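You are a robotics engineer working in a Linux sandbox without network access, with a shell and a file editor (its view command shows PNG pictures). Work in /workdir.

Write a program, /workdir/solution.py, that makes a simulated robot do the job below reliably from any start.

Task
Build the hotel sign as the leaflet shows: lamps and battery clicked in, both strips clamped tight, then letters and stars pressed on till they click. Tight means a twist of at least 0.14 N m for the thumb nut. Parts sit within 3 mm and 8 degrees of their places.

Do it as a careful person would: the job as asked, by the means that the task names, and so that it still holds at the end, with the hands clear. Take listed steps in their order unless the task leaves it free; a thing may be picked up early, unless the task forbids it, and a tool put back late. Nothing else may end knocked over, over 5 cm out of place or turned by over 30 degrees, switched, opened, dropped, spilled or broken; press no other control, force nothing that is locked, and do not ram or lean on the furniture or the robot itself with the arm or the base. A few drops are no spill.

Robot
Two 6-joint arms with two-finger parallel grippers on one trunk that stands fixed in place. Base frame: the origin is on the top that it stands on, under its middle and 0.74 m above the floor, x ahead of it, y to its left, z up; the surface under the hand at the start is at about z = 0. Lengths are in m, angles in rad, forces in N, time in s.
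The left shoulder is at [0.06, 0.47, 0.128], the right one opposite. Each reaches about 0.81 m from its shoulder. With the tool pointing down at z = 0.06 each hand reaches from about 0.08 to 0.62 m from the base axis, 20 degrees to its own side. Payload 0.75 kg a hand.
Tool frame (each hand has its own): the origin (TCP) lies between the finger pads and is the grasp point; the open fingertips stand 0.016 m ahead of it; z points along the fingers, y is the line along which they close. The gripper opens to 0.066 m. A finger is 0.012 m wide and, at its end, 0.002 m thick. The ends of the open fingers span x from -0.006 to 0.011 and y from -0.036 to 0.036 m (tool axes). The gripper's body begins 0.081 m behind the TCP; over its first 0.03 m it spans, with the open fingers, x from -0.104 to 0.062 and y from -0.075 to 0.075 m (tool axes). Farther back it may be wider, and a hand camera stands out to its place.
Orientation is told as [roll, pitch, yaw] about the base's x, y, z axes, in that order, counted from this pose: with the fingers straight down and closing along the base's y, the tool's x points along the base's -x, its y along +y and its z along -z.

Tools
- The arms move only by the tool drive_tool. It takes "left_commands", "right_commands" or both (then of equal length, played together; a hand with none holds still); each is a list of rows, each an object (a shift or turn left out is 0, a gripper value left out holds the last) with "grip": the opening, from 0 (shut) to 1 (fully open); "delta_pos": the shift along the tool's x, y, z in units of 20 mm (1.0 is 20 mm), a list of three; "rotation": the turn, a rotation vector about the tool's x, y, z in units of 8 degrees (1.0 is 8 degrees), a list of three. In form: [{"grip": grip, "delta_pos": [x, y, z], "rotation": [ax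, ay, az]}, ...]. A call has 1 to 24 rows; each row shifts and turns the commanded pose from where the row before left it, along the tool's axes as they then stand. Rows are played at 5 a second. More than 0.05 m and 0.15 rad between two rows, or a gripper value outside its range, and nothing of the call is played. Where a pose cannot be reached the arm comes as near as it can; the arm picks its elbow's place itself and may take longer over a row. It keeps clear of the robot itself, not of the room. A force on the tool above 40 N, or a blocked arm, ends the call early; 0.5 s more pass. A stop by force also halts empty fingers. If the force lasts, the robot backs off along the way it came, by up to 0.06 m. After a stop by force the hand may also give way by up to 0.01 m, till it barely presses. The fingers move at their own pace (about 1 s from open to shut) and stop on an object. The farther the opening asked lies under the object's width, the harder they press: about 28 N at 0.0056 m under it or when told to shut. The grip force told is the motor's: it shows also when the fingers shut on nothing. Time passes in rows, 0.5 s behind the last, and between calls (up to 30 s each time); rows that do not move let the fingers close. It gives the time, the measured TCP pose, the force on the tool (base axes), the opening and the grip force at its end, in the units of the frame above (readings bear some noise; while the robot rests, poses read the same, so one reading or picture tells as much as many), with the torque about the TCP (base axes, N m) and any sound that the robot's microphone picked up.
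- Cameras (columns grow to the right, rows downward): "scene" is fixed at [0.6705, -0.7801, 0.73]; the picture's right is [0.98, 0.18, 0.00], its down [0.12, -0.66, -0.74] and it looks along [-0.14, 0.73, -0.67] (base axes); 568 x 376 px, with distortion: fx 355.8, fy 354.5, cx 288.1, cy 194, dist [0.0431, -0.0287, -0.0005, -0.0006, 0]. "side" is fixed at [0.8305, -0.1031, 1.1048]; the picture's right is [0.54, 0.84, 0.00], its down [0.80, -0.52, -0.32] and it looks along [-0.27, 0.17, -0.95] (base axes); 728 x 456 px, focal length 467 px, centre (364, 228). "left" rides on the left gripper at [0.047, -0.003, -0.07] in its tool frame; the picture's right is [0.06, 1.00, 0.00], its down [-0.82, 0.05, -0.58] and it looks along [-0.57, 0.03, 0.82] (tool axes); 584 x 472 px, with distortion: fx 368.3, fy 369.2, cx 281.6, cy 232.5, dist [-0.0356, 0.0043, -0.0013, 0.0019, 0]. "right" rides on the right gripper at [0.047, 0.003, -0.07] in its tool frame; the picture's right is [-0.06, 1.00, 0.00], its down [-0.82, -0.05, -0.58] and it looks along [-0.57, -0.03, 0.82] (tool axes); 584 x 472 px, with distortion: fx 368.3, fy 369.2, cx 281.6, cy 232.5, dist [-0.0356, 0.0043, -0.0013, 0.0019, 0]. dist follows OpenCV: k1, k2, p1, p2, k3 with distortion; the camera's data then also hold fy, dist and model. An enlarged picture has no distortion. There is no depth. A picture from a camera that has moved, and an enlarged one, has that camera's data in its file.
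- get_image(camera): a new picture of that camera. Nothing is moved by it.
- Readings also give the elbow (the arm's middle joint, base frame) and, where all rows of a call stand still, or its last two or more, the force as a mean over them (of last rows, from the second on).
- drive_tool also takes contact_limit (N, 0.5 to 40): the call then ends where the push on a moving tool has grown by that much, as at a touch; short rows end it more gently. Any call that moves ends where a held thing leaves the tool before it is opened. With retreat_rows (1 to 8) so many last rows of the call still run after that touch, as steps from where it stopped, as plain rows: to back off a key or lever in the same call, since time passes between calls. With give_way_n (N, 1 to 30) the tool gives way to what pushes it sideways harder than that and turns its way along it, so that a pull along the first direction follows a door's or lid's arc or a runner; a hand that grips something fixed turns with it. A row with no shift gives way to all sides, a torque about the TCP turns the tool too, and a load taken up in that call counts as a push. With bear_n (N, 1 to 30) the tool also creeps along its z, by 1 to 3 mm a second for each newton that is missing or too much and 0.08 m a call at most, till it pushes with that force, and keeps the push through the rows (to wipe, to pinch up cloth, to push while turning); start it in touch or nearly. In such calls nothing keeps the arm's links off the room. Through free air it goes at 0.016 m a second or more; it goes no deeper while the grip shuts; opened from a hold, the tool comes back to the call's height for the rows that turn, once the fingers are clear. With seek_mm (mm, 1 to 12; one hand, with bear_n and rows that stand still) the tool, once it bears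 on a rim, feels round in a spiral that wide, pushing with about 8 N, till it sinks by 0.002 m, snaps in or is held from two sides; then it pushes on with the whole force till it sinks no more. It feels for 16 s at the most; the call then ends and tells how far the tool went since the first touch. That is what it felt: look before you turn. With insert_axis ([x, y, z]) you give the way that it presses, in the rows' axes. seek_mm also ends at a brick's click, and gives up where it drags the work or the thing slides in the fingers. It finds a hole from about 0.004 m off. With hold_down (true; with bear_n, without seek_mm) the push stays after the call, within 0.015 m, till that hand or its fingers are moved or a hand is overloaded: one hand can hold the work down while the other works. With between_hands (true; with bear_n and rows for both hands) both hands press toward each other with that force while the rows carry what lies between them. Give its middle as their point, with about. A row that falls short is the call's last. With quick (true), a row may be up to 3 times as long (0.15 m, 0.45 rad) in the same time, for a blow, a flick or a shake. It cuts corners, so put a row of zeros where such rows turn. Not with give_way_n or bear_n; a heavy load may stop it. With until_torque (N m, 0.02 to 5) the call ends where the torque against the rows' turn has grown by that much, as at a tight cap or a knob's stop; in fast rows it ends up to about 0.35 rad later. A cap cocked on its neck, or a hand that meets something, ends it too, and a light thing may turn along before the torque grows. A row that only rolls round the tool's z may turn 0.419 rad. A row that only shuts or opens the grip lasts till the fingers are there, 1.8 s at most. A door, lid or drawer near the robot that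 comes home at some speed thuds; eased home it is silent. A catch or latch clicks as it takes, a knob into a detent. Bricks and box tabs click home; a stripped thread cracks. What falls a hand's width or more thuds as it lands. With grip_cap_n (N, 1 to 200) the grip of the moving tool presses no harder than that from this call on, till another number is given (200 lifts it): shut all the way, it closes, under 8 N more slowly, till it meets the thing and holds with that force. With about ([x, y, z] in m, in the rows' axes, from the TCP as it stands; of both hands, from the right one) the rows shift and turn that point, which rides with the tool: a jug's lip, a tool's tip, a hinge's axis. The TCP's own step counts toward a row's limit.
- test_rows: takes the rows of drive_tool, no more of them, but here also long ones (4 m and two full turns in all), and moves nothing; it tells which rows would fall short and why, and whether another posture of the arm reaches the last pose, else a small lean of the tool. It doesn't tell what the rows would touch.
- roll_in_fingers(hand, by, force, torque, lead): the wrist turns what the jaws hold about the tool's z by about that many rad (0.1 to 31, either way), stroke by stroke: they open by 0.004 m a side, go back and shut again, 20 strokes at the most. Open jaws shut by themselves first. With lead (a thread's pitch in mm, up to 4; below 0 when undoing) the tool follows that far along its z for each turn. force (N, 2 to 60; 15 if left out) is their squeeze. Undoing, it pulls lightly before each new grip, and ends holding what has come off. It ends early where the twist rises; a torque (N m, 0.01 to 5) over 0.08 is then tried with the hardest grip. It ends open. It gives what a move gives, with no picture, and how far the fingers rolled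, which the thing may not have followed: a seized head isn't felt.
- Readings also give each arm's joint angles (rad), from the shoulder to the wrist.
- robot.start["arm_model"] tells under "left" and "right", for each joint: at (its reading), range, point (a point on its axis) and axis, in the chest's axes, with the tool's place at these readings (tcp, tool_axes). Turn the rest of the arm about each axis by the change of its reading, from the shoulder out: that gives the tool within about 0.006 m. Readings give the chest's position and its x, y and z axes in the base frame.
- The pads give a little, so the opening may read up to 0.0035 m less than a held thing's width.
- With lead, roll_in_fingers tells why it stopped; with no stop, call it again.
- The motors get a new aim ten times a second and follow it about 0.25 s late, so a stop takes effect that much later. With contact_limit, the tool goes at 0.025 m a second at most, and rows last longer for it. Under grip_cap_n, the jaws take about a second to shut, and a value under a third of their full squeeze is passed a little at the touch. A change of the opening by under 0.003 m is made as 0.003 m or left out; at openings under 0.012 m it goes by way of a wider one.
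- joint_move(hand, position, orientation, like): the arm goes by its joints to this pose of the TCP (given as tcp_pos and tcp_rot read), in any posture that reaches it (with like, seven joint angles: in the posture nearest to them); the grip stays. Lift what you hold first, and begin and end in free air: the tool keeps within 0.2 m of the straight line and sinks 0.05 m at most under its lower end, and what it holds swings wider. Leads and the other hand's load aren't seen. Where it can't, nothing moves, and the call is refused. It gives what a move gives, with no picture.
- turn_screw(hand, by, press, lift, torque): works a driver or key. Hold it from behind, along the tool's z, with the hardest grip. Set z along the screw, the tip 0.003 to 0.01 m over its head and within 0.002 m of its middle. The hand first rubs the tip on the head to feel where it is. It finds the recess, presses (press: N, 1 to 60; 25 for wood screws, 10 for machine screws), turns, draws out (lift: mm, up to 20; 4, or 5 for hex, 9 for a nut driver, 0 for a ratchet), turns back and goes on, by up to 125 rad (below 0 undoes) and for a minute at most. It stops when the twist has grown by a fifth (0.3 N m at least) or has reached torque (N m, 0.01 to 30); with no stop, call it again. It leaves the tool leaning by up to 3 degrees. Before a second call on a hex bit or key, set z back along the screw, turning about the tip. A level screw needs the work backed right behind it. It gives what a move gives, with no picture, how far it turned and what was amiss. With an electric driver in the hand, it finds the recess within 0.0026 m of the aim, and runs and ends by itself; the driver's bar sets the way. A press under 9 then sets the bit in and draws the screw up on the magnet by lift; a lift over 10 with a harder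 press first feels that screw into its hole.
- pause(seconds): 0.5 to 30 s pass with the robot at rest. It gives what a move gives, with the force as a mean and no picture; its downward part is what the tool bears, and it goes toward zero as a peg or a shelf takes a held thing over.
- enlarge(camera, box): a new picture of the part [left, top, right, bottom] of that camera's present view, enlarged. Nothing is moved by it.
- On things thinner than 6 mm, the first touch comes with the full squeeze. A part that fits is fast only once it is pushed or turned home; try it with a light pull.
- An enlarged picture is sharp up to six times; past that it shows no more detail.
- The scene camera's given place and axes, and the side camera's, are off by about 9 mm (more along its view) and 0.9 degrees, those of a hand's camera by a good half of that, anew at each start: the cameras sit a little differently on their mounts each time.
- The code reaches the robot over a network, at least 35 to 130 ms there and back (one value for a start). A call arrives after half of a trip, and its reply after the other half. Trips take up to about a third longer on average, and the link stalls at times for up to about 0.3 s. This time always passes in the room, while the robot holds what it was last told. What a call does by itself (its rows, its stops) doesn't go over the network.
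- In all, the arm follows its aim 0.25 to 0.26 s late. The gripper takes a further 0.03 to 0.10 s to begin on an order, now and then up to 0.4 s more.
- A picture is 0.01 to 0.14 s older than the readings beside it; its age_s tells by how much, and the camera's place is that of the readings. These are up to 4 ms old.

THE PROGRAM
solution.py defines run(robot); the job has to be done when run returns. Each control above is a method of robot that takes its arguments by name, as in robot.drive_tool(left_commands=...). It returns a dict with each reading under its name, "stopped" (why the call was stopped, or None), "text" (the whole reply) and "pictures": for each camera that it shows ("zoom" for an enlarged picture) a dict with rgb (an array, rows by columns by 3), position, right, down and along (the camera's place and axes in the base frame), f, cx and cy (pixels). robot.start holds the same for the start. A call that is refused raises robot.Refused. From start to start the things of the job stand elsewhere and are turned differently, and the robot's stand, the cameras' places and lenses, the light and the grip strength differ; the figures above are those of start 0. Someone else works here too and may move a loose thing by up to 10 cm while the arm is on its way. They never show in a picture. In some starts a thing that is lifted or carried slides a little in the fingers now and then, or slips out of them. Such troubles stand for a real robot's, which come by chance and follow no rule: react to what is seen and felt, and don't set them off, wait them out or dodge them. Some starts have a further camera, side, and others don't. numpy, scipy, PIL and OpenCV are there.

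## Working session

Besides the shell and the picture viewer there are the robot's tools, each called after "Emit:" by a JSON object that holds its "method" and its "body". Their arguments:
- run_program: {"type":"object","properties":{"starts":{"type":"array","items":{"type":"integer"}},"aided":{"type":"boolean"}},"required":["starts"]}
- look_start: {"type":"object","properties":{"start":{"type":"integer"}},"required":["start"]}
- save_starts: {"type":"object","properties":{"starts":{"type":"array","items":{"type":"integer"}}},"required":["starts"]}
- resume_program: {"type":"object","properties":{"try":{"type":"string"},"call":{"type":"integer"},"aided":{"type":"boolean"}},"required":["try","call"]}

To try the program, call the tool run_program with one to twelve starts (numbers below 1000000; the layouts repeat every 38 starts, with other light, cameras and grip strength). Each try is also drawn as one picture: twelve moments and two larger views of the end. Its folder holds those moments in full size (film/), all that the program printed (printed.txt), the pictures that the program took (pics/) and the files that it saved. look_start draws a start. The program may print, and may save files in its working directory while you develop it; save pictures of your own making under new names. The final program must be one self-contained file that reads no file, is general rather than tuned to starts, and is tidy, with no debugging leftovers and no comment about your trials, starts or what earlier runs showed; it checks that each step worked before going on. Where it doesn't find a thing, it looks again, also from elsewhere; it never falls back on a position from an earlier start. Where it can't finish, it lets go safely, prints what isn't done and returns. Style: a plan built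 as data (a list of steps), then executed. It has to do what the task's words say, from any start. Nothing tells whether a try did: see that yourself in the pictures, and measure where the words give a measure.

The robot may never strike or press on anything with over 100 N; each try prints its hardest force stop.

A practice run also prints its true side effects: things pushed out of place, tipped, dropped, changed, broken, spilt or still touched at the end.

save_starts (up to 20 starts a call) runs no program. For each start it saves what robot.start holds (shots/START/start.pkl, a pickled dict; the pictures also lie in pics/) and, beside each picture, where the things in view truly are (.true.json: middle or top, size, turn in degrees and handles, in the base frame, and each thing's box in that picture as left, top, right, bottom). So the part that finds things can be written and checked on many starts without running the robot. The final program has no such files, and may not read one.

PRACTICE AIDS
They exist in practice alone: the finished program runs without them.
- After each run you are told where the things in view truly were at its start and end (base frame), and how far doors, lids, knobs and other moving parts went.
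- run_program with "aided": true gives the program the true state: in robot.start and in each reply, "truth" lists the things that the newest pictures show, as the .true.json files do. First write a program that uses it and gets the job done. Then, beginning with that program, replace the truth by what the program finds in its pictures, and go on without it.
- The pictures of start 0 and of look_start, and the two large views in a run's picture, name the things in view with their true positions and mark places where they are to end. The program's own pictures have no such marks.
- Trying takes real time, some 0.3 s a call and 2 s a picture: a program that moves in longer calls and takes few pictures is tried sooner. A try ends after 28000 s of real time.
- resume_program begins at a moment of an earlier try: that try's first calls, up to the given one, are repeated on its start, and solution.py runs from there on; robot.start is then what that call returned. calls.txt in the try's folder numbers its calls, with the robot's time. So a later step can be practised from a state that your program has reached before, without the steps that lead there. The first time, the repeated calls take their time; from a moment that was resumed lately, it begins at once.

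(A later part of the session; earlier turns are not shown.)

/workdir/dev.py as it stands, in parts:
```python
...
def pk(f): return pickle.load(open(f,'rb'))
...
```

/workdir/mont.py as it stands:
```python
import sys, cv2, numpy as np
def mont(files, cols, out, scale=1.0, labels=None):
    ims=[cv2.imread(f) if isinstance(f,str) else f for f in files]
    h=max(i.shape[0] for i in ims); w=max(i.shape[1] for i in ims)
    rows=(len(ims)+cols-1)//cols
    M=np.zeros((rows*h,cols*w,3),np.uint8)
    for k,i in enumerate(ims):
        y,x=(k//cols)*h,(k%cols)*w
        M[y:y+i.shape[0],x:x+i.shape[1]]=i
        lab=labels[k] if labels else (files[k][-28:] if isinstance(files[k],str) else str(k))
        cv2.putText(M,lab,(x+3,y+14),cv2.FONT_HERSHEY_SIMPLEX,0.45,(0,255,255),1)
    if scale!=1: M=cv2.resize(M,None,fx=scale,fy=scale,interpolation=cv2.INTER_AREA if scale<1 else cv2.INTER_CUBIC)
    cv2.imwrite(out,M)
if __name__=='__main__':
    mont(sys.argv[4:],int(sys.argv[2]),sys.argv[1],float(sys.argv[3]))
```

```bash
cd /workdir && sed -n '1560,1660p' runs/021_start5/log.txt | awk '/roll/{print $3,$(NF-5),$(NF-4),$(NF-3),$(NF-2),$(NF-1),$NF}' | tr '\n' ';' | cut -c1-4000; echo; cat tmp/lags*.py | head -60
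```

```text
#1503 0.1] Mz 0.08 w 20.9 30.1;#1504 0.1] Mz 0.07 w 20.9 29.7;#1505 0.1] Mz 0.06 w 20.9 30.4;#1506 ] Mz 0.07 w 20.9 29.8;#1507 0.1] Mz 0.02 w 20.9 30.3;#1508 -0.2] Mz 0.04 w 20.9 29.6;#1509 -0.1] Mz 0.09 w 20.9 30.7;#1510 ] Mz 0.07 w 20.9 30.1;#1511 0.1] Mz 0.05 w 20.9 30.2;#1512 -0.1] Mz 0.07 w 20.9 30.0;#1513 ] Mz 0.07 w 20.9 29.7;#1514 0.3] Mz 0.06 w 20.9 30.4;#1515 0.1] Mz 0.06 w 20.9 30.2;#1516 0.1] Mz 0.06 w 20.9 29.7;#1517 -0.3] Mz 0.07 w 20.9 29.9;#1518 ] Mz 0.06 w 20.9 30.0;#1519 ] Mz 0.03 w 20.9 30.0;#1520 -0.1] Mz 0.03 w 20.9 29.5;#1521 -0.1] Mz 0.09 w 20.9 30.4;#1522 0.2] Mz 0.1 w 20.9 29.6;#1523 0.2] Mz 0.13 w 20.9 29.9;#1524 -0.1] Mz 0.12 w 20.9 30.5;#1525 0.1] Mz 0.15 w 20.9 30.3;#1526 0.5] Mz 0.14 w 20.9 29.8;#1527 0.3] Mz 0.13 w 20.9 30.2;#1528 ] Mz 0.18 w 20.9 30.1;#1529 0.1] Mz 0.16 w 20.9 29.9;#1530 1.9] Mz 0.11 w 20.9 29.7;#1531 ] Mz 0.18 w 20.9 29.7;#1532 -0.1] Mz 0.18 w 20.9 30.0;#1533 ] Mz 0.2 w 20.9 29.7;#1534 3.5] Mz -0.05 w 20.9 29.4;#1536 -1.5] Mz 0.01 w 32.0 0.1;#1541 -0.1] Mz 0.2 w 20.9 29.8;#1542 -0.1] Mz 0.2 w 20.9 30.0;#1543 0.9] Mz 0.22 w 20.9 29.8;#1544 1.4] Mz 0.28 w 20.9 30.1;#1545 1.3] Mz 0.26 w 20.9 30.1;#1546 0.1] Mz 0.26 w 20.9 30.0;#1547 0.1] Mz 0.3 w 20.9 29.7;#1548 1.4] Mz 0.28 w 20.9 29.7;#1549 1.7] Mz 0.29 w 20.9 29.3;#1550 1.4] Mz 0.31 w 20.9 29.7;#1551 ] Mz 0.32 w 20.9 30.2;#1552 0.1] Mz 0.28 w 20.9 30.1;#1553 0.2] Mz 0.3 w 20.9 30.5;#1554 0.1] Mz 0.28 w 20.9 30.2;#1555 -0.3] Mz 0.23 w 20.9 30.0;#1556 -0.1] Mz 0.21 w 20.9 29.7;#1557 ] Mz 0.14 w 20.9 29.8;#1558 0.1] Mz 0.23 w 20.9 30.2;#1559 0.3] Mz 0.21 w 20.9 29.6;#1560 1.1] Mz 0.17 w 20.5 29.8;#1561 2.9] Mz 0.15 w 20.5 29.9;#1562 -0.1] Mz 0.11 w 20.5 30.3;#1563 -0.3] Mz 0.13 w 20.2 29.3;#1564 0.1] Mz 0.13 w 20.2 29.9;#1565 2.9] Mz 0.26 w 20.2 30.2;#1566 0.1]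 Mz 0.31 w 20.2 29.7;#1567 -0.1] Mz 0.32 w 20.2 29.7;#1568 3.2] Mz 0.31 w 20.2 30.6;#1569 ] Mz 0.36 w 20.2 30.6;#1570 0.1] Mz 0.37 w 20.2 29.5;#1571 2.8] Mz 0.34 w 20.2 29.6;#1572 0.2] Mz 0.34 w 20.2 29.6;#1573 3.2] Mz 0.37 w 20.2 30.4;#1574 ] Mz 0.38 w 20.2 29.7;#1575 -0.1] Mz 0.38 w 20.2 30.3;#1576 -0.8] Mz 0.38 w 20.2 30.0;#1577 -0.1] Mz 0.39 w 20.2 30.8;#1578 3.2] Mz 0.39 w 20.2 29.9;#1579 1.9] Mz 0.35 w 20.2 30.1;#1580 0.1] Mz 0.41 w 20.2 29.9;#1581 4.6] Mz 0.1 w 20.2 30.1;#1583 -0.1] Mz -0.04 w 32.4 0.0;#1588 ] Mz 0.12 w 20.2 29.9;#1589 -0.1] Mz 0.12 w 20.2 30.0;#1590 0.9] Mz 0.19 w 20.2 30.3;#1591 -2.2] Mz 0.22 w 20.2 30.1;#1592 -0.1] Mz 0.34 w 20.2 30.1;#1593 -0.4] Mz 0.42 w 20.2 29.7;#1594 -0.7] Mz 0.42 w 20.2 30.6;#1595 -2.2] Mz 0.44 w 20.2 30.1;#1596 -1.8] Mz 0.45 w 20.2 29.5;#1597 -0.9] Mz 0.4 w 20.2 30.0;#1598 ] Mz 0.48 w 20.2 30.0;#1599 -0.9] Mz 0.47 w 20.2 30.0;#1600 0.1] Mz 0.04 w 20.2 30.0;

from dev import *
import re
rows=[]
for run in sorted(glob.glob('runs/0[12][0-9]_start*')):
    if int(run[5:8])<17 or int(run[5:8])==20: continue
    try: L=open(run+'/log.txt').read().split('\n')
    except: continue
    n=int(run.split('start')[1])
    hs={h[0]:Hand(FakeRobot(n%38),h) for h in('left','right')}
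    q={k:h.q.copy() for k,h in hs.items()}; lag={k:np.zeros(6) for k in hs}
    for l in L:
        m=re.match(r'\s+([lr]) (\w+) #(\d+) t (\S+) tip \[(.*?)\] dq \[(.*?)\] lag \[(.*?)\] F \[(.*?)\] Mz (\S+) w (\S+) (\S+)(.*)',l)
        if not m: continue
        k=m[1]; dq=np.array(m[6].split(),float); lg=np.array(m[7].split(),float); q[k]=q[k]+dq/1000
        rows.append(dict(run=run[5:],h=k,op=m[2],call=int(m[3]),q=q[k].copy(),dq=dq,lag0=lag[k],lag=lg,F=np.array(m[8].split(),float),stop='stopped' in m[12],tip=np.array(m[5].split(),float))); lag[k]=lg
pickle.dump(rows,open('tmp/lags.pkl','wb')); print(len(rows))
from dev import *
rows=pk('tmp/lags.pkl')
def canvas(items,xr,yr,title,w=440,h=300):
    im=np.full((h,w,3),255,np.uint8)
    for y in np.arange(np.ceil(yr[0]/10)*10,yr[1],10):
        Y=int((yr[1]-y)/(yr[1]-yr[0])*h); cv2.line(im,(0,Y),(w,Y),(200,200,200) if y else (0,0,0)); cv2.putText(im,str(int(y)),(0,Y),0,0.35,(0,0,0))
    for x,y,c in items: cv2.circle(im,(int((x-xr[0])/(xr[1]-xr[0])*w),int((yr[1]-y)/(yr[1]-yr[0])*h)),2,c,-1)
    cv2.putText(im,title+' x:%s'%(xr,),(30,12),0,0.42,(0,0,0)); return im
ims=[]
R=[r for r in rows if r['op']=='inch' and not r['stop']]
for j in (2,3,4):
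    col=lambda r:(0,0,255) if r['dq'][j]>2.5 else (255,0,0) if r['dq'][j]<-2.5 else (0,180,0)
    ims.append([canvas([(r['dq'][j],r['lag'][j],col(r)) for r in R],(-50,50),(-35,25),'j%d lag vs dq'%j),
     canvas([(np.sin(r['q'][1]+r['q'][2]),r['lag'][j],col(r)) for r in R],(0.6,1.02),(-35,25),'vs sin(q1+q2)'),
     canvas([(sorted(set(x['run'] for x in R)).index(r['run'])+0.4*(r['h']=='r')+np.random.rand()*0.3,r['lag'][j],col(r)) for r in R],(-1,20),(-35,25),'by run')])
cv2.imwrite('tmp/m.png',np.vstack([np.hstack(r) for r in ims])); print(sorted(set(x['run'] for x in R)),len(R))
from dev import *
rows=pk('tmp/lags.pkl')
for j in (2,3,4,5):
    way={}; X=[];Y=[];meta=[]
    for r in rows:
        key=(r['run'],r['h']); w=way.get(key,0)
        cmd=r['dq'][j]+r['lag'][j]-r['lag0'][j]
        d=np.sign(cmd) if abs(cmd)>1.5 else 0
        if r['op']=='inch' and not r['stop'] and d and abs(cmd)>4 and abs(r['F'][2])<6:
            X.append([1,d,w,r['lag0'][j],cmd,np.sin(r['q'][1]+r['q'][2])-0.95,1/r['q'][2]-1]); Y.append(r['lag'][j]); meta.append(r['q'][2])
        if d: way[key]=d
    X=np.array(X);Y=np.array(Y);meta=np.array(meta)
    for cols in ([0,1],[0,1,2,3],[0,1,2,3,4],[0,1,2,3,4,5,6]):
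        c=np.linalg.lstsq(X[:,cols],Y,rcond=None)[0]; e=Y-X[:,cols]@c
        print(j,len(Y),cols,c,'sd %.1f'%e.std(),' elbow<0.8: %.1f  >1: %.1f'%(e[meta<0.8].std(),e[meta>1].std()))
    band=(SLACK[1]-SLACK[0])[j]*400
    print('  current rule sd/rms %.1f'%np.sqrt(np.mean((Y-X[:,3]-(X[:,1]-X[:,2])*band)**2)))
```

```bash
cd /workdir && cat tmp/ent.py | head -30; python3 tmp/ent.py 2>&1 | cut -c1-200 | tail -50
```

```text
import re,glob,sys
for run in sys.argv[1:]:
    L=open(run+'/log.txt').read().split('\n'); kind=''
    for i,l in enumerate(L):
        if l.startswith('STEP'): kind=l.split(' call')[0].split()[-1]
        if ' bear ' in l and 'sight' in L[i-1]:
            j=i; F=[];z=[]; snap=False
            while ' bear ' in L[j]:
                F.append(re.search(r'F \[(.*?)\]',L[j])[1].split()[2]); z.append(re.search(r'tip \[(.*?)\]',L[j])[1].split()[2]); snap|='snap' in L[j]; j+=1
            z0=re.search(r'tip \[(.*?)\]',L[i-2])
            print(run[5:],kind,'SNAP' if snap else 'fail',re.search(r'rel (\[.*?\])',L[i-1])[1],'F',','.join(F),'dz',[round(float(a)-float(z0[1].split()[2]),1) for a in z] if z0 else '',(re.search(r'rel (\[.*?\])',L[j]) or [0,''])[1])
```

```bash
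cd /workdir && python3 tmp/ent.py runs/018_* runs/019_* runs/021_* 2>&1 | sed 's/  */ /g' | cut -c1-170 | tail -75
```

```text
019_start27 lamp SNAP [ 0.1 -0.4 5.9 -0.4 -0.6 -0.1] F 11.5,14.6,2.8 dz [-2.7, -5.1, -5.7] [-0.1 0. 0.9 -1.6 -0.2 0.5]
019_start27 lamp fail [-1.8 -0. 8.1 0.9 0.2 -0.5] F 12.4,16.7,26.3,31.6,33.6,38.2,3.5 dz [1.3, 0.7, 1.0, -0.9, -1.6, -3.4, -3.5] [-1.8 0.1 7.8 1.8 -1. -0.3]
019_start27 lamp fail [-0.8 0.4 8.8 1.4 -0.1 -0.3] F 13.6,14.9,27.,30.7,35.8,37.3,4.3 dz [0.2, 0.2, 0.5, -0.1, -1.5, -2.6, -2.6] [-1.9 0.4 7.7 2.5 0.4 -0. ]
019_start27 lamp fail [ 0.9 -0. 8.8 2.6 -0.3 0.3] F 11.1,20.3,21.9,33.,35.5,33.4,3.9 dz [-0.2, -0.5, -0.2, -0.2, -1.3, -5.1, -4.4] [ 1. -0.2 8.9 3.7 -0.6 0.3]
019_start3 lamp SNAP [-0.7 -0.6 5. -4.6 1.2 0.3] F 10.,15.5,23.8,4.8 dz [-0.2, -3.6, -5.2, -6.1] [-1. -1.9 -1.4 -7. 3.2 -0.7]
019_start3 lamp SNAP [-0.1 1. 7.4 0.6 0.8 -0.2] F 10.1,16.5,5.7 dz [0.2, -4.9, -5.2] [-0.1 -0.2 1.3 1.1 0.1 0.5]
019_start37 lamp SNAP [-1.7 0.4 7.9 0.8 -0. -0.1] F 10.1,14.4,29.4,-0.1 dz [-3.1, -7.7, -9.4, -8.9] [ 0.3 0.3 0.4 1.2 -0.8 0.1]
019_start37 lamp SNAP [ 0.6 0.4 7.1 0.2 -0.8 -0.2] F 11.6,14.6,27.,4.8 dz [-0.3, -3.7, -6.4, -5.3] [ 0.5 0.2 1. 0. -0.5 -0.2]
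019_start37 lamp SNAP [ 0.9 -0.1 6.9 -0.4 0.9 -0. ] F 7.,14.8,21.6,4.8 dz [-0.5, -3.4, -6.4, -5.5] [ 0.7 -0.3 0.6 -0.4 -0. -0.1]
019_start37 lamp SNAP [ 0.3 -0.7 7.1 -0.6 -0.5 0.2] F 9.4,16.7,26.,4.2 dz [0.7, -2.5, -4.7, -5.3] [ 0.2 0.1 0.8 -0.6 -0.1 0.2]
019_start37 battery SNAP [ 0.1 0.3 4.8 3. -1.2 0.2] F 7.1,17.4,28.,6. dz [-1.7, -6.5, -8.1, -7.9] [ 0.6 2.1 -2. 5.1 -2.9 -0.2]
021_start1 lamp SNAP [-0.8 -0.5 6.5 -0.3 0.7 -0.3] F 10.6,15.3,28.5,7.7 dz [-0.4, -4.5, -6.3, -6.4] [-0.8 -0.2 0.6 -0.1 0.2 -0.5]
021_start1 lamp SNAP [ 0. 0.1 6.1 -0.3 0.5 -0.5] F 8.9,17.,-0.5 dz [-2.1, -5.5, -6.1] [ 0.1 0.1 -0.2 -0.9 0.2 -0.8]
021_start1 lamp SNAP [-0.1 1.1 6.6 1.4 0.5 -0.3] F 8.5,13.8,26.1,3.3 dz [-2.0, -6.1, -8.4, -8.4] [ 0. 0.1 -0. 1.9 0.3 0.7]
021_start1 lamp SNAP [ 0.3 0.1 4.8 -0.2 0.5 0.3] F 10.6,15.4,-0.5 dz [-1.3, -4.1, -5.4] [ 0.3 0.2 -0.2 -0.6 0.3 0.1]
021_start1 battery fail [ 2.4 -1.7 5.3 -0.4 -0.9 -0.1] F 12.7,17.1,21.5,30.2,31.4,34.,4.8 dz [-0.4, -1.0, -2.4, -3.2, -3.4, -13.0, -13.1] [ 0.1 0.2 5.8 -3.3 0.3 0.7]
021_start1 battery fail [ 1.7 -1. 6.1 -1.3 -0.1 0.4] F 10.3,22.5,27.9,29.1,33.7,5.5,3.7 dz [-0.9, -1.0, -1.1, -1.2, -1.3, 0.2, 0.3] [ 2.1 0. 6.1 0.2 -0.2 3. ]
021_start1 battery fail [ 2.9 -1.4 6.3 -0.8 -1.4 0.3] F 10.7,20.1,24.5,30.4,32.9,40.,3.4 dz [-0.8, -1.5, -1.5, -1.6, -2.2, -0.8, -0.8] [ 3.7 -0.5 6.2 -2.6 -0.7 3.8]
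021_start1 battery fail [ 0.6 -0.7 6.2 -0.7 -0.8 0.2] F 11.3,23.8,23.8,28.4,34.4,5.4,4.9 dz [0.5, 0.5, 0.5, -0.9, -1.1, 1.7, 0.0] [ 0.5 -0.6 6.5 0.4 -0.9 1.9]
021_start1 battery fail [ 1.1 0.6 6.5 -0.4 -1.6 0.2] F 13.9,19.1,23.8,30.,5.,3. dz [-0.7, -0.8, -0.8, -1.0, -0.6, -0.6] [ 0.5 1.4 6.4 1. -1.5 1.8]
021_start1 battery fail [ 0.4 -4.7 6.6 -3.9 -2. 0.2] F 11.4,20.2,24.4,35.5,32.8,38.2,4.3 dz [-0.3, -0.3, -0.3, -0.3, -0.5, 0.4, 0.5] [ 1.1 -3.3 6.6 -4. -1.4 3.7]
021_start27 lamp SNAP [ 0.3 -0.5 5.7 -0.2 0. -0.2] F 9.2,14.3,-0.8 dz [-1.2, -6.3, -6.5] [-0.4 0. -0.1 -1.6 0.8 0.3]
021_start27 lamp SNAP [ 0.2 -0.4 5.5 -0.6 -0.4 0.1] F 9.7,16.6,8.2 dz [-0.3, -4.9, -5.5] [ 0.4 0.3 -0.2 -0.9 0. 0.2]
021_start27 lamp SNAP [-0. -0.8 6.4 -0.3 -0.4 0.2] F 10.,16.7,3. dz [-1.1, -3.8, -4.8] [-0. 0.1 0.7 0.1 -0.7 -0. ]
021_start27 lamp SNAP [ 0.2 -0.5 4.9 -0.4 -0.9 -0. ] F 13.2,17.4,24.9,5.8 dz [-1.8, -3.8, -5.6, -5.3] [ 0.6 0.4 0.1 3.3 -3.9 -1.3]
021_start27 battery SNAP [-0.3 0.8 5.5 0.2 0.7 -0.2] F 9.2,16.,20.6,1.4 dz [1.3, -1.4, -4.2, -4.3] [-0.2 -0. -0.6 1.7 0.7 0.7]
021_start3 lamp SNAP [ 0.6 -1. 7.9 0.6 0.1 -0.1] F 8.3,15.3,8.7 dz [-0.8, -5.3, -5.4] [ 1. -1.8 2.3 -0.2 0. 0. ]
021_start3 lamp SNAP [ 0.1 -0.4 5.4 -0.1 -0.2 0.2] F 10.8,14.2,5.4 dz [-0.4, -4.5, -4.5] [ 0.1 0.2 -0.1 -0.6 -0.6 0.1]
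021_start3 lamp SNAP [ 0.2 -0.8 5.9 -1. -0.9 -0.2] F 9.3,15.8,20.5,2.7 dz [-0.7, -3.3, -6.9, -6.9] [ 0.3 -0.1 -0.4 0.2 -1.3 -1.6]
021_start3 lamp SNAP [ 0.2 -0.5 6.9 -0.1 0.7 0.1] F 6.9,16.7,25.6,3.7 dz [-1.5, -2.8, -6.8, -7.0] [ 0.4 -0.3 -0.5 -2.7 -1. -0.8]
021_start3 battery SNAP [-0.1 1. 5.5 0.8 0.8 -0.3] F 5.2,17.4,22.8,4.8 dz [-0.5, -4.0, -6.9, -6.9] [-0.1 -0.5 -1.2 0.5 0.6 -0.2]
021_start5 lamp SNAP [-0.1 -0.2 5.8 -0.2 0.2 0.1] F 11.2,15.8,1.6 dz [-0.8, -6.1, -6.6] [0.1 0.2 0.4 0. 0.4 0.2]
021_start5 lamp SNAP [-0.3 -0.5 5.6 -0.2 -1.5 -0.2] F 8.3,16.8,24.9,8. dz [-1.1, -5.1, -6.3, -6.7] [-0.1 -0.4 -0.4 -3.1 0.6 1.1]
021_start5 lamp fail [ 1.6 -2.1 9.7 -0.1 0.4 0.2] F 8.9,23.2,29.,29.3,1.6,5.5 dz [-4.5, -5.0, -6.8, -6.8, -8.2, -7.8] [-1.4 -0.9 6.4 -3.5 -0.5 1.9]
021_start5 lamp SNAP [-0. -0.3 6.3 0.2 1.1 0.2] F 13.5,16.2,6.8 dz [-2.4, -6.4, -6.0] [ 0. -0.4 -0.6 -0.3 1.7 0. ]
021_start5 lamp SNAP [-0.1 0. 4.7 -0.4 -0.5 0.3] F 10.8,15.,1.5 dz [-0.9, -5.4, -6.2] [-0.2 0.1 -0.3 -0.5 -0.4 0.3]
021_start5 battery SNAP [-0.2 0.5 4.5 0.1 0.7 0.4] F 10.3,15.8,19.2,1. dz [-1.8, -2.7, -7.3, -7.4] [-0. 0.1 -0.9 1.7 0.3 0.8]
```

```bash
cd /workdir && grep -n "KEPT" runs/021_start5/log.txt; ls runs/021_start5/pics | wc -l; python3 - <<'E'
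from dev import *
import glob
fs=[glob.glob('runs/021_start5/v%03d_*.pkl'%n)[0] for n in (214,200,186,213)]
ims=[cv2.imdecode(pk(f)['png'],1) for f in fs]
cv2.imwrite('tmp/m.png',cv2.resize(np.vstack([np.hstack(ims[:2]),np.hstack(ims[2:])]),None,fx=1.3,fy=1.3,interpolation=cv2.INTER_CUBIC))
E
```

```text
127:  KEPT lamp [-76.  -35.    6.9   0.    0. ] v039
158:  KEPT lamp [  0.  -35.    6.9   0.    0. ] v049
222:  KEPT lamp [ 76.  -35.    6.9   0.    0. ] v073
252:  KEPT lamp [-30.   35.    6.9   0.    0. ] v083
424:  KEPT battery [62.  35.   6.9  0.   0. ] v122
453:  KEPT letter strip [  0.4 -35.5  22.    0.1   0. ] v131
514:  KEPT star strip [ 0.  35.3 22.   0.   0. ] v153
604:  KEPT bar [-131.4   -0.5   27.    -0.3    0. ] v188
639:  KEPT bar [130.7   0.4  27.    0.1   0. ] v200
699:  KEPT nut [-131.     0.    39.5    0.     0. ] v214
1389:  KEPT nut [131.    0.   38.5 120.    0. ] v275
648
```

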